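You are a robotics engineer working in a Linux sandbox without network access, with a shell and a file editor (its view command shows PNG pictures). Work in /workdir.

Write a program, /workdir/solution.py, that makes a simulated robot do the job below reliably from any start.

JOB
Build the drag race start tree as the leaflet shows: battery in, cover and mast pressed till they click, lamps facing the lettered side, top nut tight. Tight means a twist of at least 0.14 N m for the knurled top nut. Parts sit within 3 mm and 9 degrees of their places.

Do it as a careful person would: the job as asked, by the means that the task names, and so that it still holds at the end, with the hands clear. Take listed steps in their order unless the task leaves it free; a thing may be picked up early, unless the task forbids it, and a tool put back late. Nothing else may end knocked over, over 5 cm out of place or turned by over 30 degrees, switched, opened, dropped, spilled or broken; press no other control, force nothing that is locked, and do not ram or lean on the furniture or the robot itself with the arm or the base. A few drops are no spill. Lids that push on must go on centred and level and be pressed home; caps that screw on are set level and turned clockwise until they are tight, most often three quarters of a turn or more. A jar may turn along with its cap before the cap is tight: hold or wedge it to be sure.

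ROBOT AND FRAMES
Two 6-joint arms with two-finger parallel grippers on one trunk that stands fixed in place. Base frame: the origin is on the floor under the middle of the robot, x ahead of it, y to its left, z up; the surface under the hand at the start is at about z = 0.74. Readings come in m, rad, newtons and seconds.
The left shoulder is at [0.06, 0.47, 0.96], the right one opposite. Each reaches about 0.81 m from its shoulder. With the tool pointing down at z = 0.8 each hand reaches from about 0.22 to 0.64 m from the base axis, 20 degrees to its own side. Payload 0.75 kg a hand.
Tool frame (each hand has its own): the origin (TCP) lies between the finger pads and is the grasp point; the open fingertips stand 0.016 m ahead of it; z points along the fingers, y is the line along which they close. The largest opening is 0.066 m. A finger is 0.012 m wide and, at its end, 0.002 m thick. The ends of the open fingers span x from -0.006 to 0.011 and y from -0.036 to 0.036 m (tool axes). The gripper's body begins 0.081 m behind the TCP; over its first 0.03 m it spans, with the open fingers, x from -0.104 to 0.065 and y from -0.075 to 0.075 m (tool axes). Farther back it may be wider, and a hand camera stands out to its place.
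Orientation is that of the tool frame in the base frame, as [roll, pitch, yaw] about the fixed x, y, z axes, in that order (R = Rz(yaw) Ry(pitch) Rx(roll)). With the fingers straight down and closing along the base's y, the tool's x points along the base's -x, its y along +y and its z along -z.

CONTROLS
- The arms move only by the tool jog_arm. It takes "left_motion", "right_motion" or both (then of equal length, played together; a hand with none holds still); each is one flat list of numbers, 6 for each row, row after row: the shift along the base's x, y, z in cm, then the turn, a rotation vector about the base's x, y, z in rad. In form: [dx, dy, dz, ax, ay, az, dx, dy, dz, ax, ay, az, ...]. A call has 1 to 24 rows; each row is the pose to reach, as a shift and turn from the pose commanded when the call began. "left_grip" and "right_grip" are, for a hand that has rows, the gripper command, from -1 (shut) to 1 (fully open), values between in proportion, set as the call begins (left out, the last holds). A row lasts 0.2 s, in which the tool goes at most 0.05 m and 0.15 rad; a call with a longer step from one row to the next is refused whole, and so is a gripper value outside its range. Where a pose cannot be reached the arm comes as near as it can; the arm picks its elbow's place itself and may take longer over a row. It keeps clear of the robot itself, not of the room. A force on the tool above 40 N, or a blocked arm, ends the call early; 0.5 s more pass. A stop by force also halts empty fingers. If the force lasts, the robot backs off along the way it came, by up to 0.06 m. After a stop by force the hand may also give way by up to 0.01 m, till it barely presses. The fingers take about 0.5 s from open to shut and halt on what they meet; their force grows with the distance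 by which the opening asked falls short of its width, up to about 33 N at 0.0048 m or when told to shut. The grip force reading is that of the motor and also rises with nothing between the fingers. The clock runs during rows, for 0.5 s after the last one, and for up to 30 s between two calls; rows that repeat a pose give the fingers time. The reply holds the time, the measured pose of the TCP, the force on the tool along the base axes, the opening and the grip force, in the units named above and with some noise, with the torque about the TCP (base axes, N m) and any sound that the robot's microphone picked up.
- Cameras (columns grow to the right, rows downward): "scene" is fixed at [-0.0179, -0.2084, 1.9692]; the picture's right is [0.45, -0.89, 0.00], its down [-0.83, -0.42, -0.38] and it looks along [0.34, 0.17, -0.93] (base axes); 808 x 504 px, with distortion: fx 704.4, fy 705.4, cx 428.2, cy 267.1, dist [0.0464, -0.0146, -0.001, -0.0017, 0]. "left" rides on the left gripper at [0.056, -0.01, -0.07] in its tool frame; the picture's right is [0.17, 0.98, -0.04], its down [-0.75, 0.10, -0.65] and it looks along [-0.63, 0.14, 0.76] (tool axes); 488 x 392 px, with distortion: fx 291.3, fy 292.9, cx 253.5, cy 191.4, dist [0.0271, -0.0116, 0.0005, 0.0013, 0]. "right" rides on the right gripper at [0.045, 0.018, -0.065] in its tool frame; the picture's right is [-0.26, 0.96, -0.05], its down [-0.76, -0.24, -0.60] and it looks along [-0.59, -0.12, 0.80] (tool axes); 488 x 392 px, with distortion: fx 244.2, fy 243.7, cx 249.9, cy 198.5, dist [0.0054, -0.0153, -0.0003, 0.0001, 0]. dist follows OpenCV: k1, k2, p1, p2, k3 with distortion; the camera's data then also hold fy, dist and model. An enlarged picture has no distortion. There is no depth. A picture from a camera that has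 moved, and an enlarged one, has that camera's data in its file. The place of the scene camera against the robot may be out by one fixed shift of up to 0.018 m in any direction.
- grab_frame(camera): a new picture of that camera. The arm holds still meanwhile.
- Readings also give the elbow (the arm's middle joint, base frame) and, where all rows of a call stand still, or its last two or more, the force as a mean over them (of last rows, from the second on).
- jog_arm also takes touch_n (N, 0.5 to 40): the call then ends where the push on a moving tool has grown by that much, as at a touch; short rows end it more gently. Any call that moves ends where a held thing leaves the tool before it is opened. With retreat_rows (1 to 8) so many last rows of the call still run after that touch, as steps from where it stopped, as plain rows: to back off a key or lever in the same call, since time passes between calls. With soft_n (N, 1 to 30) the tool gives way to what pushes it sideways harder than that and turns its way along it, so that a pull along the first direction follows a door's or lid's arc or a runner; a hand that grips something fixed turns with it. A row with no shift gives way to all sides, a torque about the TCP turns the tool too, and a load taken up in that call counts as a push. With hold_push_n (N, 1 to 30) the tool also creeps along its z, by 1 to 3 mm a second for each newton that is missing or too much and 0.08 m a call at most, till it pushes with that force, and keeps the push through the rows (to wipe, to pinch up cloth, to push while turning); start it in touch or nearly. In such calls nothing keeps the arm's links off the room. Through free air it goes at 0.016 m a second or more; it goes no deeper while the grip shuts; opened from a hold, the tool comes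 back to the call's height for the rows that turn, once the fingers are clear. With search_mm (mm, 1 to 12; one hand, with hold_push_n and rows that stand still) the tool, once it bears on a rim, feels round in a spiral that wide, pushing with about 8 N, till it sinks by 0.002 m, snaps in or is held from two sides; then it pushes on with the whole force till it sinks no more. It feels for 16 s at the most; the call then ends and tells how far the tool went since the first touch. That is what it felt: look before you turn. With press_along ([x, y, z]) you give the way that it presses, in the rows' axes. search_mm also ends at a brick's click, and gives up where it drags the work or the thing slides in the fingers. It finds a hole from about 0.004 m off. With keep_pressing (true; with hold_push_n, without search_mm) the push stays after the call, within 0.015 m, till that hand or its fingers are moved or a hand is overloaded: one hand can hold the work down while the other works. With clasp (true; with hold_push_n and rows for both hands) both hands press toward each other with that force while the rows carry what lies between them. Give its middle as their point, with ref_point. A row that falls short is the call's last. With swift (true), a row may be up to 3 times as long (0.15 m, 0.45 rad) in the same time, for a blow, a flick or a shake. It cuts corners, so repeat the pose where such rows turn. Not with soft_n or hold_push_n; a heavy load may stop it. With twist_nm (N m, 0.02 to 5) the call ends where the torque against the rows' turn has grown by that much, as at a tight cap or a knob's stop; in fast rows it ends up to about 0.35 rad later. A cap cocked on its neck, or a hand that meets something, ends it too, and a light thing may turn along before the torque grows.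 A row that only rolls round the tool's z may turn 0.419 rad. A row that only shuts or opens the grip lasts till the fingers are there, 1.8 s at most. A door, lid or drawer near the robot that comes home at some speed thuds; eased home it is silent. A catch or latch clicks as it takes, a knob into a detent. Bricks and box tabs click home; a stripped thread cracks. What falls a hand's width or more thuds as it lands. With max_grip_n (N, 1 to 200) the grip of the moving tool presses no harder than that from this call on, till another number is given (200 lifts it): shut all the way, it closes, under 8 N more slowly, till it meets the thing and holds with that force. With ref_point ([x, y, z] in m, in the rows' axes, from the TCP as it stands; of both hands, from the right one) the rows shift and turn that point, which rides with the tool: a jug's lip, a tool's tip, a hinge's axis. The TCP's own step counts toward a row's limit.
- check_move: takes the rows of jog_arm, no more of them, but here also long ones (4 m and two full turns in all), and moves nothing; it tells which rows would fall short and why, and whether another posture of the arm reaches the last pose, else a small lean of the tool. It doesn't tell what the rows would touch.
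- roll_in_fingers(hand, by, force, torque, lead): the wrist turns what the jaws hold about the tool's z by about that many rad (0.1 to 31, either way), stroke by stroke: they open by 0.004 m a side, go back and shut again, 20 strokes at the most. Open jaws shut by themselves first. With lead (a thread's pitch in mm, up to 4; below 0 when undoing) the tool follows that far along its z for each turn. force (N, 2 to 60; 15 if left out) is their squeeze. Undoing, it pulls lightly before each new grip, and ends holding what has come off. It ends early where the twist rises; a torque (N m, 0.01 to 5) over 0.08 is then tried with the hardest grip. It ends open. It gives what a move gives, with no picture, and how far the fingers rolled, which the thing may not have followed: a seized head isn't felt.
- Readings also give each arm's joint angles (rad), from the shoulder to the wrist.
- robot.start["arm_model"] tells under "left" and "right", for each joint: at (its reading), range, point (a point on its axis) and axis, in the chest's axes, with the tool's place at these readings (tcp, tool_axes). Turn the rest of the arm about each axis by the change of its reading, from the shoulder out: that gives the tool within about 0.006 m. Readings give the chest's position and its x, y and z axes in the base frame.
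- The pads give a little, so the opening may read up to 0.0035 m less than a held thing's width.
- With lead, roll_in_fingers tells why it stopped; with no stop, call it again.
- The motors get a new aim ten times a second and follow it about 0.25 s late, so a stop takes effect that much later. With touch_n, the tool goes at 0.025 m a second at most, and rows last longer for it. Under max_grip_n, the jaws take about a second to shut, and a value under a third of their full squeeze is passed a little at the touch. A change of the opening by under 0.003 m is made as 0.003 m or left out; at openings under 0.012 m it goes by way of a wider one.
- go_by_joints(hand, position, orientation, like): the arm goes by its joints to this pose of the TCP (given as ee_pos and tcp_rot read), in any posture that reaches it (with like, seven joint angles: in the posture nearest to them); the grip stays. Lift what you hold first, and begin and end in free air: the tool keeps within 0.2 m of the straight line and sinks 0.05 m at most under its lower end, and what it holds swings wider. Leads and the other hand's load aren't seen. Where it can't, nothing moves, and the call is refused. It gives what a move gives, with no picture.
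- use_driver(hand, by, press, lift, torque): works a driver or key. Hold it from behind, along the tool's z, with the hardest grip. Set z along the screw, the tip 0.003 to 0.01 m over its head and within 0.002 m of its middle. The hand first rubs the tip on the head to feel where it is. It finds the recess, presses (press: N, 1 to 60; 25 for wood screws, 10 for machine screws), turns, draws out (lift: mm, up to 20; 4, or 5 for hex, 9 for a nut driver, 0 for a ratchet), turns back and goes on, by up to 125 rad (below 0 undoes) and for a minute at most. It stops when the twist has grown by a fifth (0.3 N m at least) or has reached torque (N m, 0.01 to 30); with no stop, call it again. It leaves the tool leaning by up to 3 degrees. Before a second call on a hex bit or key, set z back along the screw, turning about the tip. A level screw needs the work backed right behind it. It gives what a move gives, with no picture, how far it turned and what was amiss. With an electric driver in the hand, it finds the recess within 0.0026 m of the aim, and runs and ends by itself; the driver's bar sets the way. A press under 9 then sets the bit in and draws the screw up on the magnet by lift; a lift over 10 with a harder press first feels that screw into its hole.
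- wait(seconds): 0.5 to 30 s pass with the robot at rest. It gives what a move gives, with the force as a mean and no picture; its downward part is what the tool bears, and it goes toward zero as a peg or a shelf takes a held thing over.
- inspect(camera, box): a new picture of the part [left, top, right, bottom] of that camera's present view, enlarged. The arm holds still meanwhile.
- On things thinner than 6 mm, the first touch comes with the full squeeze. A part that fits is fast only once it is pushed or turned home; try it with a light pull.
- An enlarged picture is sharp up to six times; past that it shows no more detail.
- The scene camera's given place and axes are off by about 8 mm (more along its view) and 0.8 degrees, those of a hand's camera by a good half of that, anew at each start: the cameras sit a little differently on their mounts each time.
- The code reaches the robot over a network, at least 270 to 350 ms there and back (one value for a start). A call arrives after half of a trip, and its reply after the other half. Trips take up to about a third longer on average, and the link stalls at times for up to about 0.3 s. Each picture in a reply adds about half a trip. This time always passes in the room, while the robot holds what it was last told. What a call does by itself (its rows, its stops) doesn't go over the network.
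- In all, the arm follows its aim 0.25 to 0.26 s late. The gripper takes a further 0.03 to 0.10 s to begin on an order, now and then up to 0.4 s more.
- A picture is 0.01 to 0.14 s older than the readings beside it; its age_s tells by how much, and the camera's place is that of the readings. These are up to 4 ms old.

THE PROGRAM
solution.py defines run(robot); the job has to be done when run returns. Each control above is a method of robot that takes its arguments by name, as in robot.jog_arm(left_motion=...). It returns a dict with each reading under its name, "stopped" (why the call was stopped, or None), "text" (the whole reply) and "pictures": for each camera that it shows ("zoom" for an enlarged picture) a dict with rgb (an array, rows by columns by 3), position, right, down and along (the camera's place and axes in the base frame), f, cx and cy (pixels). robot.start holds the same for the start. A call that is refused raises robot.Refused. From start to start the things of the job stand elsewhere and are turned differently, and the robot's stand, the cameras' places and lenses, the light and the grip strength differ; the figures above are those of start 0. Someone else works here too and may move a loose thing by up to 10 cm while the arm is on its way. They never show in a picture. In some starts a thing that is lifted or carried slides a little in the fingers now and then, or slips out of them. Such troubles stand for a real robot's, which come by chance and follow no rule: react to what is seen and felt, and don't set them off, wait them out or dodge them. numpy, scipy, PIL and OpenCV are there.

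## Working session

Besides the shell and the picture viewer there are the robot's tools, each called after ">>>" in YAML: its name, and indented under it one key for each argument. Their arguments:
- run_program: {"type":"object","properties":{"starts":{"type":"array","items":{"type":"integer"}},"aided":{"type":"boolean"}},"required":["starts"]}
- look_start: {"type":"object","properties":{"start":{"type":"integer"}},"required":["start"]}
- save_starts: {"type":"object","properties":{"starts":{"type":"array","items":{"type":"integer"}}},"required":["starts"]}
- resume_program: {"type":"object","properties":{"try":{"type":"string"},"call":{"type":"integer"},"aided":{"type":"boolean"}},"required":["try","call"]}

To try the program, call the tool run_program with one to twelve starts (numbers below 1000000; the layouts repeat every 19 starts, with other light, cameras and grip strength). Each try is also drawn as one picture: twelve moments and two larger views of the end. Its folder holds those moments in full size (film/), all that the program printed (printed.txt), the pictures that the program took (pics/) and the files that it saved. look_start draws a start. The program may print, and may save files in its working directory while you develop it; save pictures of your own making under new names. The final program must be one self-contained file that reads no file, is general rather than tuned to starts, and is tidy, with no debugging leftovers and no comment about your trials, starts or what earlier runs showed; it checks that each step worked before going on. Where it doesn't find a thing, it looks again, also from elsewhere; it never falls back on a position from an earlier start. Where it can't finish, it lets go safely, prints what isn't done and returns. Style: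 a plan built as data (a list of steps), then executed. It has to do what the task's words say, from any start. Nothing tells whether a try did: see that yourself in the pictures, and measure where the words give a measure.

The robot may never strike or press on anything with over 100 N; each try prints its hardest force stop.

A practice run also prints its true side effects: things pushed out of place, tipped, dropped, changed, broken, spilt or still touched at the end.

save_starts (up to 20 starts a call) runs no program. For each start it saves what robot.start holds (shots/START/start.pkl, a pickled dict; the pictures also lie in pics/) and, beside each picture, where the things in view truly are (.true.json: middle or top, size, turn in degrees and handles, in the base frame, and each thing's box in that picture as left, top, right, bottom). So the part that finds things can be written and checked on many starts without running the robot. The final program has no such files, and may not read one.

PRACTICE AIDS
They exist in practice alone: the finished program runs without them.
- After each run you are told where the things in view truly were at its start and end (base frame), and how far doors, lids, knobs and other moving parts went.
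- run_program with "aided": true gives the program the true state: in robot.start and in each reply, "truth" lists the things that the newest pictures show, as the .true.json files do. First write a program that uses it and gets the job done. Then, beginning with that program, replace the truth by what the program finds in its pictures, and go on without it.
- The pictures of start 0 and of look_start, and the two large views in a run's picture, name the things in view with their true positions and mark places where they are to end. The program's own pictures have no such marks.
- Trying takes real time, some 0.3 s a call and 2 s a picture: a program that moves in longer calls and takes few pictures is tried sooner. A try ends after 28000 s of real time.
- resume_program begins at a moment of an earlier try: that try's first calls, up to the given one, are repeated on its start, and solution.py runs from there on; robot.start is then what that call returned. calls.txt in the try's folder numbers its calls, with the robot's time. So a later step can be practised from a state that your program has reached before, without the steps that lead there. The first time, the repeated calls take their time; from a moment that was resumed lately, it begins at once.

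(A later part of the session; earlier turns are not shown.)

```bash
cd /workdir && cat src/h_build.py src/i_run.py
```

```text
# ---------------------------------------------------------------- the work

FIRM_TWIST, TIGHT_TWIST = 0.22, 0.17     # N m on the nut: aimed at, and the least that is taken for tight


class Builder:
    """Carries out the steps. Each can be begun anew after a Trouble, once recover has emptied the hand."""

    def __init__(self, robot, parts):
        self.link = Link(robot)
        self.arms = [Arm(self.link, name) for name in ("left", "right")]
        self.bench = Bench(self.link, self.arms, parts)
        self.planner = Planner(self.bench)
        self.arm = None        # the arm that is out over the mat
        self.move = None       # the move that is under way
        self.twin = np.eye(4)  # the seat, in the base's frame, that the held part is bound for
        self.touch_up = np.zeros(3)
        self.rounds = 0        # how often the mat has been searched
        self.misses = 0        # how often the present part has failed to go in
        self.moments = []      # the wrist's torque readings while it turns the nut; most are its own friction

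    # ---- getting about and looking

    def use(self, arm):
        """Only one arm at a time is out over the mat."""
        if self.arm not in (None, arm):
            self.travel(self.arm.calibration.tool(self.planner.parking(self.arm)))
        self.arm = arm

    def travel(self, goal, width=None):
        self.arm.follow(self.planner.path(self.arm, goal), width)

    def look_round(self, arm, needed, effort):
        """Look over the mat with a hand's camera, till the arm is calibrated and the needed parts are found."""
        bench = self.bench
        for pose in self.planner.lookouts(arm, (0.8 * self.rounds) % 2.0):
            if len(arm.calibration.samples) < 3 or needed & set(bench.missing()):
                self.use(arm)
                self.travel(pose, FULL_WIDTH)
                bench.find(bench.overview([bench.look(arm)]), effort)

    def search(self, *needed):
        """Find those of the parts whose place is not known, with every camera and with growing effort."""
        needed, bench = set(needed), self.bench
        for effort in (1, 2):
            if needed & set(bench.missing()):
                self.rounds += 1
                self.use(None)
                bench.review(effort)
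                for arm in self.arms:
                    self.look_round(arm, needed, effort)
        for part in needed & set(bench.missing()):
            raise Trouble(f"the {part.name} was not found")

    def close_look(self, *points):
        return [self.bench.look(self.arm), self.arm.picture(np.vstack(points))]

    def locate(self, part, views):
        if not self.bench.refit(self.arm, part, views):
            raise Trouble(f"the {part.name} is not to be seen where it was")

    # ---- taking and setting down

    @property
    def gripping(self):
        return -4 * MM < self.arm.width - self.move.width < 3 * MM

    def check_grip(self):
        if not self.gripping:
            raise Trouble(f"the fingers do not hold the {self.move.part.name}")

    def take_hold(self, move):
        arm, part, planned = move.arm, move.part, move.part.pose
        self.use(arm)
        self.move = move
        self.travel(shift(z=hover_height(part)) @ planned @ move.grasp, move.opening)
        self.locate(part, [self.bench.look(arm)])
        if part.kind is NUT and part.pose[2, 2] > 0.9:
            part.pose = frame(planned[:3, :3], part.pose[:3, 3])
        if norm(gap(planned, part.pose) / np.repeat([8 * MM, 0.2], 3)) > 1:
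            raise Trouble(f"the {part.name} lies otherwise than it seemed")
        tool = part.pose @ move.grasp
        clear = shift(z=16 * MM + abs(tool[2, 1]) * move.opening / 2) @ tool
        arm.glide(shift(z=6 * MM) @ clear)
        if not arm.home_in(clear, within=0.8 * MM):
            raise Trouble(f"something keeps the fingers from the {part.name}")
        arm.sink_to(tool[2, 3])
        arm.grip(0, rows=3)
        if not self.gripping:
            self.bench.forget(part)
        self.check_grip()
        arm.load = shift(*apply(inverse(arm.pose), apply(tool, TIP)) * (1, 0, 1) - TIP) @ inverse(move.hold)

    def pick(self, move):
        self.take_hold(move)
        arm, start = self.arm, self.arm.pose
        self.bench.held = move.part
        arm.glide(shift(z=30 * MM) @ start, 4 * MM)
        if arm.pose[2, 3] < start[2, 3] + 15 * MM and arm.reading("ft_force")[2] < -10:
            arm.resume()
            self.let_go(move.part.pose)
            raise Trouble(f"the {move.part.name} does not come away")

    def let_go(self, pose):
        """Open the fingers on a part that has come to lie at this pose, and draw the hand off upward."""
        arm, part = self.arm, self.move.part
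        self.bench.held = None
        self.bench.put(part, pose)
        arm.press(0 * UP)
        arm.grip(max(self.move.opening, arm.width + 4 * MM), rows=2)
        arm.glide(self.planner.raised(arm, arm.pose, arm.pose[2, 3] + hover_height(part)), 6 * MM)

    def set_down(self, goal):
        """Put the held part on the mat, as level as the way it sits in the fingers allows."""
        arm, part = self.arm, self.bench.held
        rim = BLOCK_TOP * MM if part.kind is MAST else 0.0
        for _ in range(3):
            self.travel(shift(z=HOVER) @ goal @ self.move.hold)
            self.bench.refit_held(arm, [self.bench.look(arm)])
            self.check_grip()
            tool = goal @ inverse(arm.load)
            if self.planner.strain(arm, tool) == np.inf:
                tool = goal @ self.move.hold
            arm.glide(shift(z=rim + 14 * MM) @ tool)
            if arm.home_in(shift(z=rim + 8 * MM) @ tool, arm.load[:3, 3], 0.5 * MM if rim else 2 * MM):
                arm.lower(part.lowest(arm.pose @ arm.load) - part.lowest(goal) + 2 * MM)
            if part.lowest(arm.pose @ arm.load) < part.lowest(goal) + 7 * MM:
                break
        self.let_go(goal)
        self.bench.refit(arm, part, [self.bench.look(arm)])

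    def slide(self, move):
        """Draw the base, which is too heavy to lift, over the mat."""
        bench = self.bench
        self.take_hold(move)
        way = (move.goal - bench.base.pose)[:3, 3]
        bench.put(bench.base, None)
        self.arm.drag(way)
        self.let_go(move.goal)
        self.locate(bench.base, [bench.look(self.arm)])

    def ferry(self, part, move):
        """Make a move that brings a part, or a thing that keeps the fingers from it, to a better place."""
        if move is None:
            self.bench.put(part, None)
            raise Trouble(f"no way was found to move the {part.name}")
        self.pick(move)
        self.set_down(move.goal)
        self.search(part, move.part)

    def take_aside(self, part):
        self.ferry(part, self.planner.ferrying(part) or self.planner.unblocking(part))

    def fetch(self, part):
        """Take the part in a grasp with which it can be fitted."""
        for ferried in range(5):
            move = self.planner.next_move(part, ferried)
            if move is not None and move.fits:
                self.twin = inverse(self.bench.base.pose) @ move.goal
                return self.pick(move)
            self.ferry(part, move)
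        raise Trouble(f"the {part.name} cannot be grasped")

    # ---- putting parts in

    def over_seat(self, height):
        return shift(*self.touch_up + height * UP) @ self.bench.base.pose @ self.twin

    @property
    def height(self):
        """Of the held part over its seat."""
        return (self.arm.pose @ self.arm.load)[2, 3] - self.over_seat(0)[2, 3]

    def sits(self, part, rise):
        """Whether a part was last seen square over its seat, and no higher than this."""
        if part.pose is None:
            return False
        seat = self.bench.base.pose @ part.seat
        off = part.place - apply(seat, part.middle)
        swing = wrap(yaw_of(part.pose) - yaw_of(seat), part.kind.period)
        play = 1.9 * MM if part.kind is BATTERY else 3 * MM
        return norm(off[:2]) < play and off[2] < rise and np.hypot(tilt_of(part.pose), swing) < 0.09

    def measure(self, part):
        """Find the held part and the place where it goes in from the same pictures."""
        arm, bench = self.arm, self.bench
        self.travel(self.planner.viewpoint(arm, self.over_seat(part.entry + LEAD_IN) @ inverse(arm.load)))
        views = self.close_look(apply(arm.pose @ arm.load, np.minimum(part.corners, 0.04)),
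                                apply(bench.base.pose, bench.mouth(part).rows[:, :3]))
        self.check_grip()
        bench.refit_held(arm, views)
        self.locate(bench.base, views)
        self.touch_up = bench.mouth_error(arm, part, views)
        if not self.planner.workable(arm, self.over_seat(0)):
            raise Trouble(f"the {part.name} has slid in the fingers")

    def line_up(self, pose):
        arm = self.arm
        arm.glide(shift(z=6 * MM) @ pose @ inverse(arm.load), 5 * MM)
        return arm.home_in(pose @ inverse(arm.load), arm.load[:3, 3])

    def work_down(self, height):
        """Lower the held part to this height, rocking it where it catches; False if it stays caught."""
        arm = self.arm
        arm.lower(self.height - height + 1.5 * MM)
        for sideways in (1.0, 1.8):
            if self.height > height + 1.5 * MM:
                arm.press(*circle(sideways, -4, 8), -3 * UP, point=arm.load[:3, 3])
        return self.height < height + 1.5 * MM

    def straight_in(self, part):
        depth = {BATTERY: part.entry, MAST: part.entry - 3 * MM, POD: 21 * MM, NUT: 5.5 * MM}[part.kind]
        heights = np.linspace(part.entry, part.entry - depth, 2 + int(depth / (8 * MM)))[1:]
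        return self.line_up(self.over_seat(part.entry + 3 * MM)) and all(map(self.work_down, heights))

    def corner_first(self, part):
        """Hook one corner of the cover over the rim, draw it against the rim's corner, and lay the cover down."""
        arm = self.arm
        hooks = self.planner.hooks(arm, self.over_seat(0))
        out, corner, lean = hooks[self.misses % len(hooks)]
        if not self.line_up(self.over_seat(20 * MM) @ shift(*1.6 * MM * out) @ lean):
            return False
        arm.sink_to((self.over_seat(2.6 * MM) @ lean @ inverse(arm.load))[2, 3])
        draw, hook = -1.8 * self.over_seat(0)[:3, :3] @ out, apply(arm.load, corner)
        arm.press(draw / 2, draw, point=hook)
        arm.rub(arm.pose @ arm.load @ inverse(lean) @ inverse(arm.load), draw - UP, hook)
        arm.press(draw / 2 - 3 * UP, point=arm.load[:3, 3])
        return self.height < 2.8 * MM or self.work_down(1.3 * MM)

    def insert(self, part):
        """Take the part and lower it into its place, aiming a little wider after each miss."""
        self.fetch(part)
        way_in = self.corner_first if part.kind is COVER else self.straight_in
        for _ in range(4):
            self.measure(part)
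            self.link.clicks = 0
            self.touch_up += about_z(2.4 * self.misses) @ (0.4 * MM * np.sqrt(self.misses % 12), 0, 0)
            if way_in(part) or self.link.clicks:
                return self.check_grip()
            self.misses += 1
            self.arm.press(0 * UP)
            self.arm.glide(shift(z=part.entry + LEAD_IN - self.height) @ self.arm.pose, 3 * MM)
        raise Trouble(f"the {part.name} did not go in")

    def check_seat(self, part, rise):
        """See that a part that was let go sits in its place, no higher than this."""
        arm, bench = self.move.arm, self.bench
        self.use(arm)
        lookout = self.over_seat(max(part.release + hover_height(part), part.entry)) @ self.move.hold
        way = gap(arm.pose, lookout)
        if norm(way[:2]) > 20 * MM:
            self.travel(lookout, self.move.opening)
        elif way[2] > 10 * MM:
            arm.glide(self.planner.raised(arm, arm.pose, lookout[2, 3]), 6 * MM)
        views = self.close_look(apply(bench.base.pose @ part.seat, part.corners))
        self.locate(bench.base, views)
        part.pose = bench.find_in_seat(arm, part, views)
        if not self.sits(part, rise):
            raise Trouble(f"the {part.name} does not sit in its place")

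    def put_in(self, part, rise):
        """Bring a part into its place, unless it is there already, and let go of it."""
        if not self.sits(part, rise):
            self.insert(part)
            self.arm.lower(self.height - part.release + 2 * MM, 5 * MM)
            if not part.release:
                self.arm.press(-6 * UP)
            self.let_go(self.bench.base.pose @ part.seat)
        self.check_seat(part, rise)

    def press_home(self, part):
        """Press on top of the cover with shut fingers, or on the mast's shoulder with the fingers round its stud."""
        arm, bench = self.arm, self.bench
        tool, top = arm.pose, part.corners[:, 2].max()
        if part.kind is MAST:
            top = MAST_NECK * MM * part.scale
            arm, tool = self.planner.pressing(bench.base.pose @ part.seat, top)
            self.use(arm)
            self.travel(shift(z=HOVER) @ tool, self.move.opening)
            self.locate(bench.base, [bench.look(arm)])
        tool = frame(tool[:3, :3], apply(bench.base.pose @ part.seat, top * UP)) @ shift(*-TIP)
        arm.glide(shift(z=16 * MM) @ tool)
        arm.home_in(shift(z=(3 if part.kind is MAST else 8) * MM) @ tool, within=0.8 * MM)
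        arm.grip(0, rows=3)
        arm.lower(arm.pose[2, 3] - tool[2, 3] + 2 * MM)
        for force in (10, 16, 22, 28, 33):
            if not self.link.clicks and arm.pose[2, 3] > tool[2, 3] - 8 * MM:
                arm.press(-force * UP)
        self.let_go(bench.base.pose @ part.seat)

    def mark_done(self, part):
        part.seated = True
        self.bench.put(self.bench.base, self.bench.base.pose)
        self.misses = self.link.clicks = 0

    # ---- the nut

    def wind_back(self, part):
        """Let go of the nut, turn the wrist back, and take hold again with the wrist's axis on the stud."""
        arm, bench = self.arm, self.bench
        arm.press(0 * UP)
        arm.grip(self.move.width + 20 * MM, rows=2)
        arm.follow(arm.arc(arm.q, np.r_[arm.q[:5], arm.chain.limits[5, 0] + 0.2]))
        views = self.close_look(apply(bench.base.pose, bench.mouth(part).rows[:, :3]))
        self.locate(bench.base, views)
        self.touch_up = bench.mouth_error(arm, part, views)
        part.pose = shift(z=3 * MM) @ bench.base.pose @ part.seat
        tool = frame(about_z(yaw_of(arm.pose @ frame(DOWN))) @ DOWN, self.over_seat(TIP[2] + 7 * MM)[:3, 3])
        if norm(gap(arm.pose, tool)[:3]) > 10 * MM:
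            arm.glide(shift(z=4 * MM) @ tool, 5 * MM)
        arm.home_in(tool, np.zeros(3))
        arm.grip(0, rows=3)
        self.check_grip()

    def turn_nut(self, bearing):
        """One stroke of the wrist, bearing down so that the base stays put; gives the greatest twist that it felt."""
        arm, twists, greatest = self.arm, [0.0], 0.0
        arm.press(-bearing * UP)
        while arm.q[5] < arm.chain.limits[5, 1] - 0.4 and greatest < FIRM_TWIST and min(twists[-20:]) < 0.08:
            arm.roll(0.3 if twists[-1] < 0.08 else 0.06)
            self.moments.append(arm.reading("moment")[2])
            twists.append(self.moments[-1] - np.median(self.moments[:60]))
            greatest = max(greatest, min(twists[-2:]))
        return greatest

    # ---- after a mishap

    def recover(self):
        """Empty the hand: put back what it still holds, and note where a lost part may have gone."""
        arm, part = self.arm, self.bench.held
        if part is not None:
            arm.grip(0, rows=2)
            if self.gripping:
                arm.press(0 * UP)
                return self.set_down(part.pose)
            seat = None if self.bench.base.pose is None else self.bench.base.pose @ part.seat
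            self.let_go(seat if seat is not None and norm(gap(seat, arm.pose @ arm.load)[:2]) < 8 * MM else None)
        elif self.move is not None and arm is not None and arm.pose[2, 3] < 0.21:
            self.let_go(self.move.part.pose)

    # ---- the steps

    def survey(self, _):
        bench = self.bench
        if not len(bench.bare):
            for arm in self.arms:
                arm.follow(arm.arc(arm.q, self.planner.parking(arm)))
            bench.find(bench.find_mat())
        for arm in self.arms:
            self.look_round(arm, set(bench.parts), 0)
        self.search(*set(bench.parts) - {bench.block})
        bench.first_poses = [(part, part.pose) for part in bench.standing()]

    def make_room(self, _):
        """Slide the base within easy reach, and take aside what the tree would shut in."""
        planner, base = self.planner, self.bench.base
        self.search(*set(self.bench.parts) - {self.bench.block})
        planner.choose_site()
        if planner.site is not None:
            for _ in self.bench.parts:
                if planner.in_the_way():
                    self.take_aside(planner.in_the_way()[0])
            move, planner.site = None if planner.in_the_way() else planner.sliding(), None
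            if move is None:
                raise Trouble("there is no room to slide the base")
            self.slide(move)
        for part in self.bench.standing(base, self.bench.block, self.bench.mast):
            if planner.shut_in(part):
                self.take_aside(part)

    def lay_in(self, part):
        self.search(self.bench.base, part)
        self.put_in(part, 2.2 * MM)
        self.mark_done(part)

    def click_in(self, part):
        self.search(self.bench.base, *[part] * (not self.link.clicks))
        if not self.link.clicks:
            self.put_in(part, 0.75 * part.entry)
        if not self.link.clicks:
            self.press_home(part)
        if not self.link.clicks:
            raise Trouble(f"the {part.name} did not click")
        self.mark_done(part)

    def screw_on(self, part):
        bench, bearing = self.bench, 5.0
        self.search(bench.base, part)
        if self.sits(part, 0.7 * part.entry):
            self.check_seat(part, 0.7 * part.entry)
        else:
            self.insert(part)
            bench.held, part.pose = None, shift(z=5 * MM) @ bench.base.pose @ part.seat
            self.turn_nut(bearing)
        twist = 0.0
        for _ in range(12):
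            before = bench.base.pose
            self.wind_back(part)
            if twist > 0.08:
                bearing = np.clip(bearing + (3 if abs(gap(before, bench.base.pose)[5]) > 0.1 else -2), 1, 12)
            twist = self.turn_nut(bearing)
            if twist > TIGHT_TWIST:
                self.let_go(bench.base.pose @ part.seat)
                self.check_seat(part, 3.5 * MM)
                return self.mark_done(part)
        raise Trouble("the nut does not get tight")

# ---------------------------------------------------------------- the plan

LAMPS = ("red", "green", "amber", "amber", "amber", "white")     # from the foot of the mast up
TREE_TOP = PLATE_TOP + MAST_TOP
TRIES = 8


@dataclass
class Step:
    task: str
    action: Callable
    part: Part = None


def make_plan():
    return [
        Step("find the parts", Builder.survey),
        Step("bring the base within reach", Builder.make_room),
        Step("lay the battery in its bay", Builder.lay_in, Part("battery", BATTERY, "blue", (BAY_X, -0.8, BAY_FLOOR), BAY_TOP)),
        Step("press the cover on till it clicks", Builder.click_in, Part("cover", COVER, None, (BAY_X, 0, PLATE_TOP), BAY_TOP)),
        Step("press the mast in till it clicks", Builder.click_in, Part("mast", MAST, None, (SOCKET_X, 0, PLATE_TOP), SOCKET_TOP)),
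        *(Step(f"slide on lamp pod {level + 1} ({tint})", Builder.lay_in,
               Part(f"{tint} pod", POD, tint, (SOCKET_X, 0, SOCKET_TOP + level * POD_HEIGHT), TREE_TOP))
          for level, tint in enumerate(LAMPS)),
        Step("screw the top nut tight", Builder.screw_on,
             Part("nut", NUT, "amber", (SOCKET_X, 0, SOCKET_TOP + len(LAMPS) * POD_HEIGHT), TREE_TOP)),
    ]


def carry_out(builder, step):
    for attempt in range(TRIES):
        try:
            if attempt:
                builder.recover()
            step.action(builder, step.part)
            return True
        except Exception as trouble:
            print(f"{step.task}: {trouble}")
    return False


def run(robot):
    plan = make_plan()
    builder = Builder(robot, [step.part for step in plan if step.part])
    for index, step in enumerate(plan):
        if not carry_out(builder, step):
            print("Not done: " + "; ".join(step.task for step in plan[index:]))
            carry_out(builder, Step("let go", lambda *_: builder.recover()))
            break
    carry_out(builder, Step("take the hands clear", lambda *_: builder.use(None)))
```

```bash
cd /workdir && cat src/c_edges.py
```

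```text
# ---------------------------------------------------------------- edge models and their fit to pictures

class Shape:
    """The edges by which a thing is recognised and the convex solids that hide them; built in mm."""

    def __init__(self, spacing=1.5):
        self.spacing = spacing
        self.rows = np.zeros((0, 11))
        self.solids = []

    def line(self, start, end, dark=(0, 0, 0), weight=1.0, radius=0.0):
        """A straight edge; dark points to its darker side. With a radius: the outline of a cylinder."""
        start, end = np.array(start, float), np.array(end, float)
        count = max(1, int(norm(end - start) / self.spacing))
        points = start + np.outer((np.arange(count) + 0.75) / (count + 0.5), end - start)
        rest = np.r_[unit(end - start), dark, weight, radius * MM]
        self.rows = np.vstack([self.rows, np.c_[points * MM, np.tile(rest, (count, 1))]])

    def loop(self, corners, inside=0, weight=1.0):
        """A closed outline whose inside is darker (-1), brighter (1) or either (0)."""
        for start, end in zip(corners, np.roll(corners, -1, 0)):
            self.line(start, end, inside * unit((start + end) / 2 - corners.mean(0)), weight)

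    def solid(self, *outlines):
        planes = ConvexHull(np.vstack(outlines) * MM).equations
        self.solids.append(np.unique(planes.round(7), axis=0))

    def prism(self, lower, upper, weights=(1.0, 1.0, 1.0)):
        """A solid between two outlines, with weights for its lower, rising and upper edges."""
        self.solid(lower, upper)
        self.loop(lower, weight=weights[0])
        self.loop(upper, weight=weights[2])
        for start, end in zip(lower, upper):
            self.line(start, end, weight=weights[1])
        self.rows = self.rows[self.rows[:, 9] > 0]

    def placed(self, pose=np.eye(4), scale=1.0):
        other = Shape()
        axes = pose[:3, :3].T
        other.rows = np.c_[apply(pose, self.rows[:, :3] * scale), self.rows[:, 3:6] @ axes,
                           self.rows[:, 6:9] @ axes, self.rows[:, 9], self.rows[:, 10] * scale]
        for planes in self.solids:
            normals = planes[:, :3] @ axes
            other.solids.append(np.c_[normals, planes[:, 3] * scale - normals @ pose[:3, 3]])
        return other

    def __add__(self, other):
        both = Shape()
        both.rows, both.solids = np.vstack([self.rows, other.rows]), self.solids + other.solids
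        return both

    def seen(self, eye, pose, blockers=()):
        """The rows, in the thing's own frame, of the edge points that can be seen from the eye."""
        rows, local = self.rows.copy(), apply(inverse(pose), eye)
        rows[:, :3] += rows[:, 10:] * unit(np.cross(rows[:, 3:6], rows[:, :3] - local))
        rows = rows[~hidden(local, rows[:, :3], self.solids, -0.1 * MM)]
        return rows[~hidden(eye, apply(pose, rows[:, :3]), blockers, 0.4 * MM)]


def rectangle(half_x, half_y, z, x=0.0, y=0.0):
    return np.array([[x + a * half_x, y + b * half_y, z] for a, b in ((-1, -1), (1, -1), (1, 1), (-1, 1))], float)


def circle(radius, z, sides=24):
    angles = np.arange(sides) * 2 * np.pi / sides
    return np.c_[radius * np.cos(angles), radius * np.sin(angles), np.full(sides, float(z))]


def hidden(eye, points, solids, margin):
    """Which points lie behind or in one of the solids, grown by the margin."""
    behind = np.zeros(len(points), bool)
    for planes in solids:
        rate = (points - eye) @ planes[:, :3].T
        cut = (margin - planes[:, :3] @ eye - planes[:, 3]) / np.where(np.abs(rate) < 1e-12, 1e-12, rate)
        enter = np.where(rate <= -1e-12, cut, 0.0).max(1, initial=0.0)
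        behind |= enter < np.where(rate > -1e-12, cut, 1.0).min(1, initial=1.0)
    return behind


def outline(view, rows, pose):
    """Pixels of edge points, their normals toward the brighter side, and whether that side is known."""
    pixels = view.project(apply(pose, rows[:, :3]))
    along = view.project(apply(pose, rows[:, :3] + 0.1 * MM * rows[:, 3:6])) - pixels
    normals = unit(along)[:, ::-1] * (1, -1)
    dark = ((view.project(apply(pose, rows[:, :3] + 0.1 * MM * rows[:, 6:9])) - pixels) * normals).sum(1)
    return pixels, np.where(dark[:, None] > 0, -normals, normals), rows[:, 6:9].any(1)


def without_grid(view, density):
    """The picture with thin bright lines taken out, on a scale that lifts the dark tones."""
    size = int(np.clip(2 * round(0.45 * density + 0.3) + 1, 3, 9))
    if ("plain", size) not in view.cache:
        opened = cv2.morphologyEx(cv2.GaussianBlur(view.rgb, (0, 0), 0.7), cv2.MORPH_OPEN,
                                  cv2.getStructuringElement(cv2.MORPH_ELLIPSE if size > 3 else cv2.MORPH_RECT, (size, size)))
        view.cache["plain", size] = np.log(opened.astype(np.float32) + 120)
    return view.cache["plain", size]


def edge_maps(view, density, slack):
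    """For 16 signed and 8 unsigned directions, how near (within about slack mm) a matching edge is."""
    factor = min(1.0, round(1.3 / (slack * density), 2))
    if ("edges", factor) not in view.cache:
        image = cv2.resize(without_grid(view, density), None, fx=factor, fy=factor, interpolation=cv2.INTER_AREA)
        gx, gy = cv2.Scharr(image, -1, 1, 0, scale=1 / 16), cv2.Scharr(image, -1, 0, 1, scale=1 / 16)
        size = np.sqrt((gx * gx + gy * gy).mean(2))
        angle = 0.5 * np.arctan2(2 * (gx * gy).sum(2), (gx * gx - gy * gy).sum(2))
        normal = np.dstack([np.cos(angle), np.sin(angle)])
        light = image.max(2)
        angle += np.pi * (cv2.Scharr(light, -1, 1, 0) * normal[..., 0] + cv2.Scharr(light, -1, 0, 1) * normal[..., 1] < 0)
        here = np.indices(size.shape, np.float32)[::-1].transpose(1, 2, 0)
        crest = size >= 0.95 * np.maximum(sample(size, here + normal), sample(size, here - normal))
        strength = crest * np.clip(np.log(np.maximum(size, 1e-6) / 0.012) / np.log(7), 0, 1)
        strength *= cv2.resize(view.telling, size.shape[::-1], interpolation=cv2.INTER_AREA) > 0.7
        maps = np.zeros((24,) + size.shape, np.uint8)
        for k in range(16):
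            match = (240 * strength * np.clip(2 - np.abs(wrap(angle - k * np.pi / 8)) / 0.24, 0, 1)).astype(np.uint8)
            near = cv2.dilate(match, np.ones((3, 3), np.uint8))
            maps[k] = match // 6 + near // 2 + cv2.dilate(near, np.ones((3, 3), np.uint8)) // 3
        maps[16:] = np.maximum(maps[:8], maps[8:16])
        maps[:, [0, -1]] = maps[:, :, [0, -1]] = 0
        view.cache["edges", factor] = maps
    return view.cache["edges", factor], factor


def new_edges(view, earlier):
    """Where the edges of an overhead view are not those of an earlier one from the same place."""
    now, then = (np.dstack(np.gradient(cv2.GaussianBlur(without_grid(one, 2.0), (0, 0), 1.2), axis=(0, 1)))
                 for one in (view, earlier))
    return cv2.blur(((now - then) ** 2 - 0.3 * now ** 2).sum(2), (3, 3)) > 0


def busiest(view, count):
    """The pixels round which an overhead view has the most edges."""
    maps, factor = edge_maps(view, 2.0, 1.6)
    crowd = cv2.GaussianBlur(maps.max(0).astype(np.float32) ** 2, (0, 0), 10)
    for _ in range(count):
        pixel = cv2.minMaxLoc(crowd)[3]
        cv2.circle(crowd, pixel, 35, 0, -1)
        yield np.array(pixel) / factor


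def map_index(normals, signed):
    step = np.round(np.arctan2(normals[:, 1], normals[:, 0]) / (np.pi / 8)).astype(int)
    return np.where(signed, step % 16, 16 + step % 8)


def thinned(rows, count):
    """So many rows, drawn evenly by their weight."""
    total = np.cumsum(rows[:, 9])
    return rows[np.searchsorted(total, (np.arange(count) + 0.5) / count * total[-1])]


def matches(view, shape, pose, offsets, slack, blockers=(), count=120):
    """How well the picture bears out the thing at the pose moved by each offset, from 0 to 1."""
    rows = shape.seen(view.eye, pose, blockers)
    rows = rows[view.shows(apply(pose, rows[:, :3]))]
    if len(rows) < 8:
        return np.zeros(len(offsets))
    rows = thinned(rows, count)
    points = apply(pose, rows[:, :3])
    density = 1.25 ** round(np.log(view.pixels_per_mm(points.mean(0))) / np.log(1.25))
    maps, factor = edge_maps(view, density, slack)
    pixels = ((view.project(points + offsets[:, None]) + 0.5) * factor).astype(int)
    pixels = np.clip(pixels, 0, np.array(maps.shape[:0:-1]) - 1)
    return maps[map_index(*outline(view, rows, pose)[1:]), pixels[..., 1], pixels[..., 0]].mean(1) / 240


def lattice(reach, step, first=(1, 0, 0), second=(0, 1, 0)):
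    ticks = np.arange(-round(reach / step), round(reach / step) + 1) * step
    return (ticks[:, None, None] * np.array(first) + ticks[None, :, None] * np.array(second)).reshape(-1, 3)


def seek(view, shape, pose, reach, swing, plane=np.eye(3), blockers=()):
    """The best match among shifts along the plane's first two axes and turns about its third."""
    middle = apply(pose, shape.rows[:, :3].mean(0))
    size = norm(np.cross(apply(pose, shape.rows[:, :3]) - middle, plane[:, 2])).max()
    for slack in (1.6, 0.7):
        offsets = lattice(reach, slack * MM, plane[:, 0], plane[:, 1])
        step = 1.5 * slack * MM / size
        found = []
        for angle in np.arange(-round(swing / step), round(swing / step) + 1) * step:
            turned = shift(*middle) @ frame(turn(plane[:, 2] * angle)) @ shift(*-middle) @ pose
            scores = matches(view, shape, turned, offsets, slack, blockers) - 0.5 * norm(offsets) - 0.02 * abs(angle)
            found.append((scores.max(), offsets[scores.argmax()], turned))
        _, offset, turned = max(found, key=lambda entry: entry[0])
        pose, middle = shift(*offset) @ turned, middle + offset
        reach, swing = min(reach, 2.1 * MM), min(swing, step)
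    return pose


def sweep(view, shape, rest, low, high, period):
    """(Score, pose) pairs of a thing that rests so in a rectangle of an overhead view, the likeliest first."""
    maps, factor = edge_maps(view, 2.0, 1.6)
    middle = apply(rest, shape.rows[:, :3]).mean(0)
    size = norm((apply(rest, shape.rows[:, :3]) - middle)[:, :2]).max()
    step = MM / (view.pixels_per_mm(middle) * factor)
    half = int(np.clip(0.07 * view.eye[2], 0.025, 0.05) / step)
    windows = sliding_window_view(np.pad(maps, ((0, 0), (2 * half,) * 2, (2 * half,) * 2)), (2 * half + 1,) * 2, (1, 2))
    found = []
    ticks = [np.arange(0, b - a + step, 2 * half * step) for a, b in zip(low, high)]
    for x, y in product(*(tick + (a + b - tick[-1]) / 2 for tick, a, b in zip(ticks, low, high))):
        for yaw in np.arange(0, period, 3.5 * MM / size):
            pose = upright((x, y, 0), yaw) @ rest
            rows = shape.seen(view.eye, pose)
            pixels, normals, signed = outline(view, thinned(rows, 80), pose)
            pixels = np.clip(((pixels + 0.5) * factor).astype(int) + half, 0, np.array(windows.shape[2:0:-1]) - 1)
            scores = windows[map_index(normals, signed), pixels[:, 1], pixels[:, 0]].sum(0, np.int32)
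            for _ in range(2):
                i, j = np.unravel_index(scores.argmax(), scores.shape)
                found.append((scores[i, j], shift((half - i) * step, (half - j) * step) @ pose))
                scores[max(i - 12, 0):i + 12, max(j - 12, 0):j + 12] = 0
    return sorted(found, key=lambda entry: -entry[0])


def edge_offsets(view, image, pixels, normals, signed, reach):
    """How far along its normal each point's edge lies in the picture, and how distinct it is."""
    ticks = np.arange(-np.ceil(reach) - 2, np.ceil(reach) + 2.1, 0.5)
    sideways = normals[:, ::-1] * (1, -1)
    lines = pixels[:, None] + ticks[:, None] * normals[:, None]
    profile = sum(sample(image, lines + k * sideways[:, None], cv2.INTER_CUBIC) for k in (-2, -1, 0, 1, 2)) / 5
    rise = profile[:, 4:] - profile[:, :-4]
    size = np.sqrt((rise * rise).mean(2))
    size[signed[:, None] & (profile[:, 4:].max(2) < profile[:, :-4].max(2))] = 0
    inner, ticks = size[:, 1:-1], ticks[3:-3]
    peak = (inner >= size[:, :-2]) & (inner > size[:, 2:])
    merit = peak * np.sqrt(np.clip(inner - 0.006, 0, 0.12)) / (1 + (1.6 * ticks / reach) ** 2)
    each, best = np.arange(len(size)), merit.argmax(1)
    before, top, after = (size[each, best + k] for k in range(3))
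    fine = 0.25 * (after - before) / np.maximum(2 * top - before - after, 1e-9)
    telling = (merit[each, best] > 0) * sample(view.telling, pixels + ticks[best, None] * normals)
    return ticks[best] + np.clip(fine, -0.3, 0.3), telling * np.clip((top - 0.008) / 0.03, 0, 1)


@dataclass
class Fit:
    pose: np.ndarray
    scale: float
    share: float      # of the edge points in view that the picture bears out
    count: float      # of the edge points in view


def merit(found):
    return found.count * (found.share - 0.35)


def fit(sights, shape, pose, loose, axes=np.eye(3), prior=None, reaches=(1.5, 1.0, 0.6, 0.4, 0.3)):
    """Refine a pose on (view, blockers) pairs, with one shape for all or a list of one for each.

    Loose is the prior's spread along the axes, about them, and in scale.
    """
    prior = pose if prior is None else prior
    shapes = shape if isinstance(shape, list) else [shape] * len(sights)
    middle = shapes[0].rows[:, :3].mean(0)
    basis = np.kron(np.eye(2), axes)
    scale, share, count = 1.0, 0.0, 0.0
    for reach in reaches:
        firmness = np.diag(1 / np.square(loose))
        pull = firmness @ np.r_[gap(pose @ shift(*middle), prior @ shift(*middle)) @ basis, 1 - scale]
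        hits = count = 0.0
        for (view, blockers), shape in zip(sights, shapes):
            rows = shape.placed(scale=scale).seen(view.eye, pose, blockers)
            rows = rows[view.shows(apply(pose, rows[:, :3]), 5)]
            if len(rows) < 4:
                continue
            points = apply(pose, rows[:, :3])
            density = view.pixels_per_mm(points.mean(0))
            pixels, normals, signed = outline(view, rows, pose)
            span = max(reach * density, 1.5)
            miss, distinct = edge_offsets(view, without_grid(view, density), pixels, normals, signed, span)
            arms = points - apply(pose, middle)
            moves = [a + 0 * arms for a in axes.T] + [np.cross(a, arms) for a in axes.T] + [points - pose[:3, 3]]
            slope = np.stack([((view.project(points + 1e-5 * m) - pixels) * normals).sum(1) for m in moves], 1) / 1e-5
            weight = rows[:, 9] * distinct / (1 + (miss / (0.5 * span)) ** 2) ** 2
            firmness += slope.T * weight @ slope
            pull += slope.T @ (weight * miss)
            hits += (rows[:, 9] * distinct * (np.abs(miss) < max(0.3 * density, 1.0))).sum()
            count += rows[:, 9].sum()
        step = np.linalg.solve(firmness, pull)
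        pose = nudged(pose @ shift(*middle), basis @ step[:6]) @ shift(*-middle)
        scale, share = scale * (1 + step[6]), hits / max(count, 1.0)
    return Fit(pose, scale, share, count)


def best_fit(sights, shape, starts, loose, axes=np.eye(3), prior=None):
    """The best fit from several starts and from small hops round it, since parallel edges can mislead a single one."""
    middle = shift(*shape.rows[:, :3].mean(0))
    sizes = np.repeat([1.6 * MM, 0.06], 3)
    hops = np.diag(sizes)[loose[:6] > 0.6 * sizes] @ np.kron(np.eye(2), axes).T
    best = fit(sights, shape, starts[0], loose, axes, prior)
    for stage in range(4):
        if stage:
            starts = [nudged(best.pose @ middle, hop) @ inverse(middle) for hop in np.vstack([hops, -hops])]
        rival = max((fit(sights, shape, start, loose, axes, prior) for start in starts), key=merit)
        if rival.share > best.share + 0.03:
            best = rival
        elif stage:
            break
    return best


FIXED = 1e-6
ON_TABLE = (0.01, 0.01, FIXED, FIXED, FIXED, 0.2, FIXED)
ANY_SIZE = ON_TABLE[:6] + (0.05,)
LEANING = (5 * MM, 5 * MM, 2 * MM, 0.15, 0.15, 0.15, FIXED)
WIDE_REACHES = (3, 2, 1.5, 1, 0.7, 0.5)
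```

```bash
cd /workdir && cat src/e_arm.py
```

```text
# ---------------------------------------------------------------- the arms

HALF_PLAY = np.array([5.0, 11.5, 7.5, 2.5, 2.5, 4.5]) * 1e-3     # each joint's friction band, rad
RUN_UP = np.array([8, 7, 9, 8, -16, 14]) * 1e-3                  # and its last stretch of way to a fine position
STIFFNESS = np.array([43.0, 265.0, 227.0, 78.0, 37.0, 10.4])     # of each joint's servo, N m/rad
MOST_LAG = 0.035                                                 # of a joint behind its command in free air, rad
MOVING = [0, 1, 3, 4, 5, 6]                                      # the six real joints among the seven read
TIP = np.array([3.4, 0.0, 15.5]) * MM                            # middle between the fingertips, tool frame
FULL_WIDTH = 66 * MM
CAMERA_SLACK = (6 * MM,) * 3 + (0.008,) * 3 + (FIXED,)


class Trouble(Exception):
    """A step did not work out as planned."""


class Chain:
    """Closed-form kinematics of one arm: a waist, two links and a three-axis wrist."""

    def __init__(self, model, chest):
        points, tcp = apply(chest, model["point"]), apply(chest, model["tcp"])
        self.shoulder = points[1]
        self.upper, self.fore = norm(points[3] - points[1]), norm(points[5] - points[3])
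        self.hand = norm(tcp - points[5])
        q = self.joints(frame(np.array(model["tool_axes"]).T, tcp))
        axes = gap(self.tool(q), self.tool(q + 0.01 * np.eye(6)))[:, 3:]
        self.signs = np.sign((axes * np.array(model["axis"])[MOVING]).sum(1))
        self.zero = q - self.signs * np.array(model["at"])[MOVING]
        self.limits = np.sort([self.angles(ends) for ends in np.array(model["range"]).T], axis=0).T

    def angles(self, readings):
        return self.signs * readings[MOVING] + self.zero

    @staticmethod
    def _swing(about_z, about_y):
        cz, sz, cy, sy = np.cos(about_z), np.sin(about_z), np.cos(about_y), np.sin(about_y)
        return np.stack([cz * cy, -sz, cz * sy, sz * cy, cz, sz * sy, -sy, 0 * sy, cy], -1).reshape(cz.shape + (3, 3))

    def links(self, q):
        """Elbow, wrist and tool pose for one set of joint angles or for an array of sets."""
        fore = self._swing(q[..., 0], q[..., 1] + q[..., 2])
        elbow = self.shoulder + self.upper * self._swing(q[..., 0], q[..., 1])[..., 2]
        wrist = elbow + self.fore * fore[..., 2]
        tool = np.zeros(q.shape[:-1] + (4, 4)) + np.eye(4)
        tool[..., :3, :3] = fore @ self._swing(q[..., 3], q[..., 4]) @ self._swing(q[..., 5], 0 * q[..., 5])
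        tool[..., :3, 3] = wrist + self.hand * tool[..., :3, 2]
        return elbow, wrist, tool

    def tool(self, q):
        return self.links(q)[2]

    def joints(self, tool):
        """Joint angles for tool poses; out of reach, the elbow comes out straight."""
        to = tool[..., :3, 3] - self.hand * tool[..., :3, 2] - self.shoulder
        bend = (norm(to) ** 2 - self.upper ** 2 - self.fore ** 2) / (2 * self.upper * self.fore)
        elbow = np.arccos(np.clip(bend, -1, 1))
        waist = np.arctan2(to[..., 1], to[..., 0])
        shoulder = np.arctan2(norm(to[..., :2]), to[..., 2]) - np.arctan2(
            self.fore * np.sin(elbow), self.upper + self.fore * np.cos(elbow))
        rest = np.swapaxes(self._swing(waist, shoulder + elbow), -1, -2) @ tool[..., :3, :3]
        return np.stack([waist, shoulder, elbow, np.arctan2(rest[..., 1, 2], rest[..., 0, 2]),
                         np.arccos(np.clip(rest[..., 2, 2], -1, 1)),
                         np.arctan2(rest[..., 2, 1], -rest[..., 2, 0])], -1)

    @staticmethod
    def burden(q):
        """How much of its greatest load by gravity each joint bears."""
        level, plumb = np.sin(q[..., 1] + q[..., 2]), np.cos(q[..., 1] + q[..., 2])
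        roll, pitch = q[..., 3], q[..., 4]
        elbow = level + 0.25 * (level * np.cos(pitch) + plumb * np.cos(roll) * np.sin(pitch))
        return np.stack([0 * roll, 0.6 * np.sin(q[..., 1]) + 0.4 * elbow, elbow, -level * np.sin(roll) * np.sin(pitch),
                         plumb * np.sin(pitch) + level * np.cos(roll) * np.cos(pitch), 0 * roll], -1)


class Calibration:
    """Where the tool truly is over the mat for given joint readings, learned from the hand's pictures."""

    SPREAD = np.r_[[0.015] * 3, 0.008, 0.008, 0.04,      # the robot's stand
                   [0.001] * 3, 0.008, 0.008, 0.04,      # the tool on the wrist
                   FIXED, [0.03] * 4, FIXED,             # the joints' zeros
                   FIXED, [0.02] * 4, FIXED]             # the joints' give under gravity
    NOISE = np.r_[[0.7 * MM] * 3, [0.003] * 3]

    def __init__(self, chain, stand):
        self.chain, self.stand = chain, stand
        self.values = np.zeros(len(self.SPREAD))
        self.doubt = np.diag(self.SPREAD ** 2)
        self.touch_up = np.eye(4)
        self.samples = []

    def _ends(self, values):
        pivot = shift(*self.chain.shoulder)
        return nudged(self.stand @ pivot, values[:6]) @ inverse(pivot), nudged(self.touch_up, values[6:12])

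    def links(self, q, values=None):
        values = self.values if values is None else values
        stand, mount = self._ends(values)
        elbow, wrist, tool = self.chain.links(q + values[12:18] + values[18:] * self.chain.burden(q))
        return apply(stand, elbow), apply(stand, wrist), stand @ tool @ mount

    def tool(self, q, values=None):
        return self.links(q, values)[2]

    def joints(self, tool):
        stand, mount = self._ends(self.values)
        true = self.chain.joints(inverse(stand) @ tool @ inverse(mount))
        q = true
        for _ in range(3):
            q = true - self.values[12:18] - self.values[18:] * self.chain.burden(q)
        return q

    def _slopes(self, q):
        here = self.tool(q)
        return np.stack([gap(here, self.tool(q, self.values + step)) for step in 1e-5 * np.eye(len(self.values))], -1) / 1e-5

    def uncertainty(self, q):
        slopes = self._slopes(q)[:2]
        return float(np.sqrt(np.trace(slopes @ self.doubt @ slopes.T)))

    def learn(self, q, tool):
        self.samples = [sample for sample in self.samples if norm(sample[0] - q) > 0.05] + [(q, tool)]
        angles, tools = map(np.array, zip(*self.samples))
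        self.touch_up = np.eye(4)
        for leeway in (1e3, 4.0, 4.0):
            miss = gap(self.tool(angles), tools) / self.NOISE
            trust = 1 / np.sqrt(1 + (norm(miss)[:, None] / leeway) ** 2)
            slopes = (self._slopes(angles) * (trust / self.NOISE)[..., None]).reshape(-1, len(self.values))
            self.doubt = np.linalg.inv(slopes.T @ slopes + np.diag(self.SPREAD ** -2))
            self.values += self.doubt @ (slopes.T @ (trust * miss).ravel() - self.values / self.SPREAD ** 2)
        self.touch_up = inverse(self.tool(q)) @ tool


class Link:
    """The line to the robot: keeps the newest readings and what the microphone has heard."""

    def __init__(self, robot):
        self.robot, self.start, self.readings = robot, robot.start, robot.start
        self.clicks = 0

    def call(self, control, **arguments):
        try:
            reply = getattr(self.robot, control)(**arguments)
        except self.robot.Refused as refusal:
            raise Trouble(f"{control} was refused: {refusal}") from refusal
        if "left_ee_pos" in reply:
            self.readings = reply
        self.clicks += any(sound in reply["text"].partition("heard")[2] for sound in ("snap", "click"))
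        return reply

    def picture(self, camera, pose, points=None):
        """The camera's whole view, or an enlargement of the part that shows the points."""
        whole = View(self.start["pictures"][camera])
        whole.pose = pose
        low, high = np.zeros(2), whole.size
        if points is not None:
            pixels = np.clip(whole.project(points), 0, whole.size)
            size = whole.size * np.clip((np.ptp(pixels, axis=0) / whole.size).max() * 1.15, 1 / 6, 1)
            low = np.clip((pixels.min(0) + pixels.max(0) - size) / 2, 0, whole.size - size)
            high = low + size
        view = View(self.call("inspect", camera=camera, box=np.r_[low, high].astype(int).tolist())["pictures"]["zoom"])
        view.pose = pose
        return view


class Arm:
    """One arm: its readings, its hand camera, and moves that allow for the joints' sag and friction."""

    SAG = np.array([0.0, 0.026, 0.010, 0.004, 0.008, 0.0])

    def __init__(self, link, name):
        self.link, self.name = link, name
        self.chain = Chain(link.start["arm_model"][name], shift(*link.start["chest position"]))
        self.calibration = Calibration(self.chain, np.eye(4))
        self.mount = inverse(self.chain.tool(self.q)) @ View(link.start["pictures"][name]).given
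        self.mount_known = False
        self.load = np.eye(4)          # the pose of what it holds, in the tool frame
        self.side = np.zeros(6)        # where in its friction band each joint's command lies, -1 to 1
        self.bias = np.zeros(6)
        self.aim = self._commands(self.q, self.side)

    def reading(self, what):
        return np.asarray(self.link.readings[f"{self.name}_{what}"], float)

    @property
    def q(self):
        return self.chain.angles(self.reading("joint angles"))

    @property
    def pose(self):
        return self.calibration.tool(self.q)

    @property
    def width(self):
        return float(self.reading("width"))

    @property
    def shoulder(self):
        return apply(self.calibration.stand, self.chain.shoulder)

    def picture(self, points=None):
        return self.link.picture(self.name, self.pose @ self.mount, points)

    def _commands(self, q, side):
        return q - self.SAG * self.chain.burden(q) + self.bias + side * HALF_PLAY

    def _levers(self, point):
        """How a point that rides with the tool moves with each joint."""
        tools = self.calibration.tool(self.q + 1e-5 * np.eye(6)) @ shift(*point)
        return (tools[:, :3, 3] - apply(self.pose, point)) / 1e-5

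    def send(self, commands, width=None, **options):
        """Play rows of joint commands."""
        if width is not None:
            options[f"{self.name}_grip"] = float(np.clip(2 * width / FULL_WIDTH - 1, -1, 1))
        commands = np.clip(np.unwrap([self.aim, *commands], axis=0)[1:], *self.chain.limits.T)
        for batch in np.array_split(commands, -(-len(commands) // 24)):
            rows = gap(self.chain.tool(self.aim), self.chain.tool(batch)) * (100, 100, 100, 1, 1, 1)
            reply = self.link.call("jog_arm", **{f"{self.name}_motion": rows.round(5).ravel().tolist()}, **options)
            self.aim = batch[-1]
            if reply["stopped"]:
                self.resume()
                raise Trouble(f"the {self.name} arm was stopped: {reply['stopped']}")

    def resume(self):
        """Take up the command anew after the robot has changed it by itself."""
        self.side, self.bias = np.zeros(6), np.zeros(6)
        self.aim = self._commands(self.q, self.side)

    def grip(self, width, rows=1):
        self.send([self.aim] * rows, width)

    def _relearn(self, start):
        """After a move in free air, what is left between command and reading is the joints' own lag."""
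        lead = self.aim - self._commands(self.q, 0)
        moved = ((self.q - start) * self.side > 0.001) | (np.abs(self.q - start) > 0.03)
        self.side = np.where(moved & (np.abs(self.side) > 0.99), self.side, np.clip(lead / HALF_PLAY, -1, 1))
        self.bias = np.clip(self.bias + lead - self.side * HALF_PLAY, -MOST_LAG, MOST_LAG)

    def follow(self, path, width=None):
        """Run through joint readings, a row each."""
        start = last = self.q
        commands = []
        for q in path:
            self.side = np.clip(self.side + (q - last) / 0.0007, -1, 1)
            commands.append(self._commands(q, self.side))
            last = q
        self.send(commands + commands[-1:] * 2, width)
        self._relearn(start)

    def line(self, goal, step, start=None):
        """Joint readings along the straight way to a tool pose."""
        start = self.pose if start is None else start
        way = gap(start, goal)
        rows = int(max(norm(way[:3]) / step, norm(way[3:]) / min(8 * step, 0.1))) + 1
        return self.calibration.joints(np.array([nudged(start, way * (row + 1) / rows) for row in range(rows)]))

    def arc(self, start, end):
        """Joint readings along the way by the joints between two postures, easing in and out."""
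        rows = 2
        while True:
            share = np.linspace(0, 1, rows + 1)
            path = start + np.outer(share - 0.04 * np.sin(2 * np.pi * share), end - start)
            steps = gap(self.chain.tool(path[:-1]), self.chain.tool(path[1:]))
            if norm(steps[:, :3]).max() < 0.03 and norm(steps[:, 3:]).max() < 0.11:
                return path[1:]
            rows += 1 + rows // 8

    def glide(self, goal, step=8 * MM):
        self.follow(self.line(goal, step))

    def rub(self, goal, force, point):
        """Glide slowly to a pose while a point that rides with the tool pushes with a force."""
        path, give = self.line(goal, MM), self._levers(point) @ force / STIFFNESS
        self.side = np.clip((path[-1] - self.q) / 0.01 + give / HALF_PLAY, -1, 1)
        commands = self._commands(path, self.side) + give
        self.send([*commands, commands[-1], commands[-1]])

    def _shifted(self, way):
        """The command moved without any turn, which is the finest move that the arm has."""
        return self.chain.joints(shift(*way @ self.calibration.stand[:3, :3]) @ self.chain.tool(self.aim))

    def _level(self, command, like):
        """The command with its wrist set so that the tool points as in another."""
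        way = self.chain.links(command)[1] - self.chain.links(like)[1]
        return self.chain.joints(shift(*way) @ self.chain.tool(like))

    def home_in(self, goal, point=TIP, within=0.5 * MM):
        """Set the tool in free air; False if it bears on something instead.

        Every joint comes in from the same side each time, so that its lag repeats.
        """
        self.side = np.sign(RUN_UP)
        command = self._commands(self.calibration.joints(goal), self.side)
        for attempt in range(12):
            back = command - RUN_UP - 2.6 * self.side * HALF_PLAY
            self.send([(self.aim + back) / 2, back, back, command - RUN_UP,
                       *(self._level(command - RUN_UP * share, command) for share in (0.65, 0.3, 0, 0))])
            if self.reading("ft_force")[2] > 10:
                return False
            lead = command - self._commands(self.q, self.side)
            self.bias = np.clip(self.bias + lead / min(attempt + 1, 4), -MOST_LAG, MOST_LAG)
            miss = gap(self.pose @ shift(*point), goal @ shift(*point)) / (1 + 0.06 * attempt)
            if norm(miss[:2]) < within and abs(miss[2]) < 2 * MM and np.abs(miss[3:] / (2, 2, 1)).max() < 0.006:
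                break
            command = self._commands(self.calibration.joints(goal), self.side)
        return True

    def lower(self, depth, step=2 * MM):
        """Go straight down from where home_in has set the tool."""
        rows = [self._shifted(-UP * down) for down in np.linspace(0, depth, 2 + int(abs(depth) / step))[1:]]
        self.send(rows + rows[-1:])

    def sink_to(self, height):
        for _ in range(2):
            if self.pose[2, 3] > height + 0.8 * MM:
                self.lower(self.pose[2, 3] - height, 3 * MM)

    def press(self, *forces, point=TIP):
        """Push with each of these forces in turn on what the tool bears against."""
        q, levers, rows = self.q, self._levers(point), [self.aim]
        for force in forces:
            give = levers @ force / STIFFNESS
            self.side = np.clip(give / HALF_PLAY * 4, -1, 1)
            goal = self._commands(q, self.side) + give
            rows += list(np.linspace(rows[-1], goal, 2 + int(norm(goal - rows[-1]) / 0.015))[1:])
        self.send(rows[1:] + rows[-1:] * 2)

    def drag(self, way):
        """Draw a thing that is too heavy to lift over the table, learning the force that this takes."""
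        start, force = self.pose, 3 * UP + 2 * unit(way)
        for _ in range(20 + int(norm(way) / (8 * MM))):
            done = (self.pose - start)[:3, 3] @ unit(way)
            if done > norm(way) - 3 * MM:
                return
            goal = shift(*unit(way) * min(done + 12 * MM, norm(way) + 3 * MM)) @ start
            q = self.calibration.joints(goal)
            self.side = np.clip((q - self.q) / 0.005, -1, 1)
            command = self._commands(q, self.side) + self._levers(TIP) @ force / STIFFNESS
            self.send([*np.linspace(self.aim, command, 4)[1:], command])
            force[:2] += 150 * (goal - self.pose)[:2, 3]
            if norm(force) > 25:
                break
        raise Trouble("what the hand holds does not slide")

    def roll(self, angle):
        """Turn the wrist's last joint alone."""
        self.send(self.aim + np.outer(np.linspace(0, angle, 4)[1:], np.eye(6)[5]))
```

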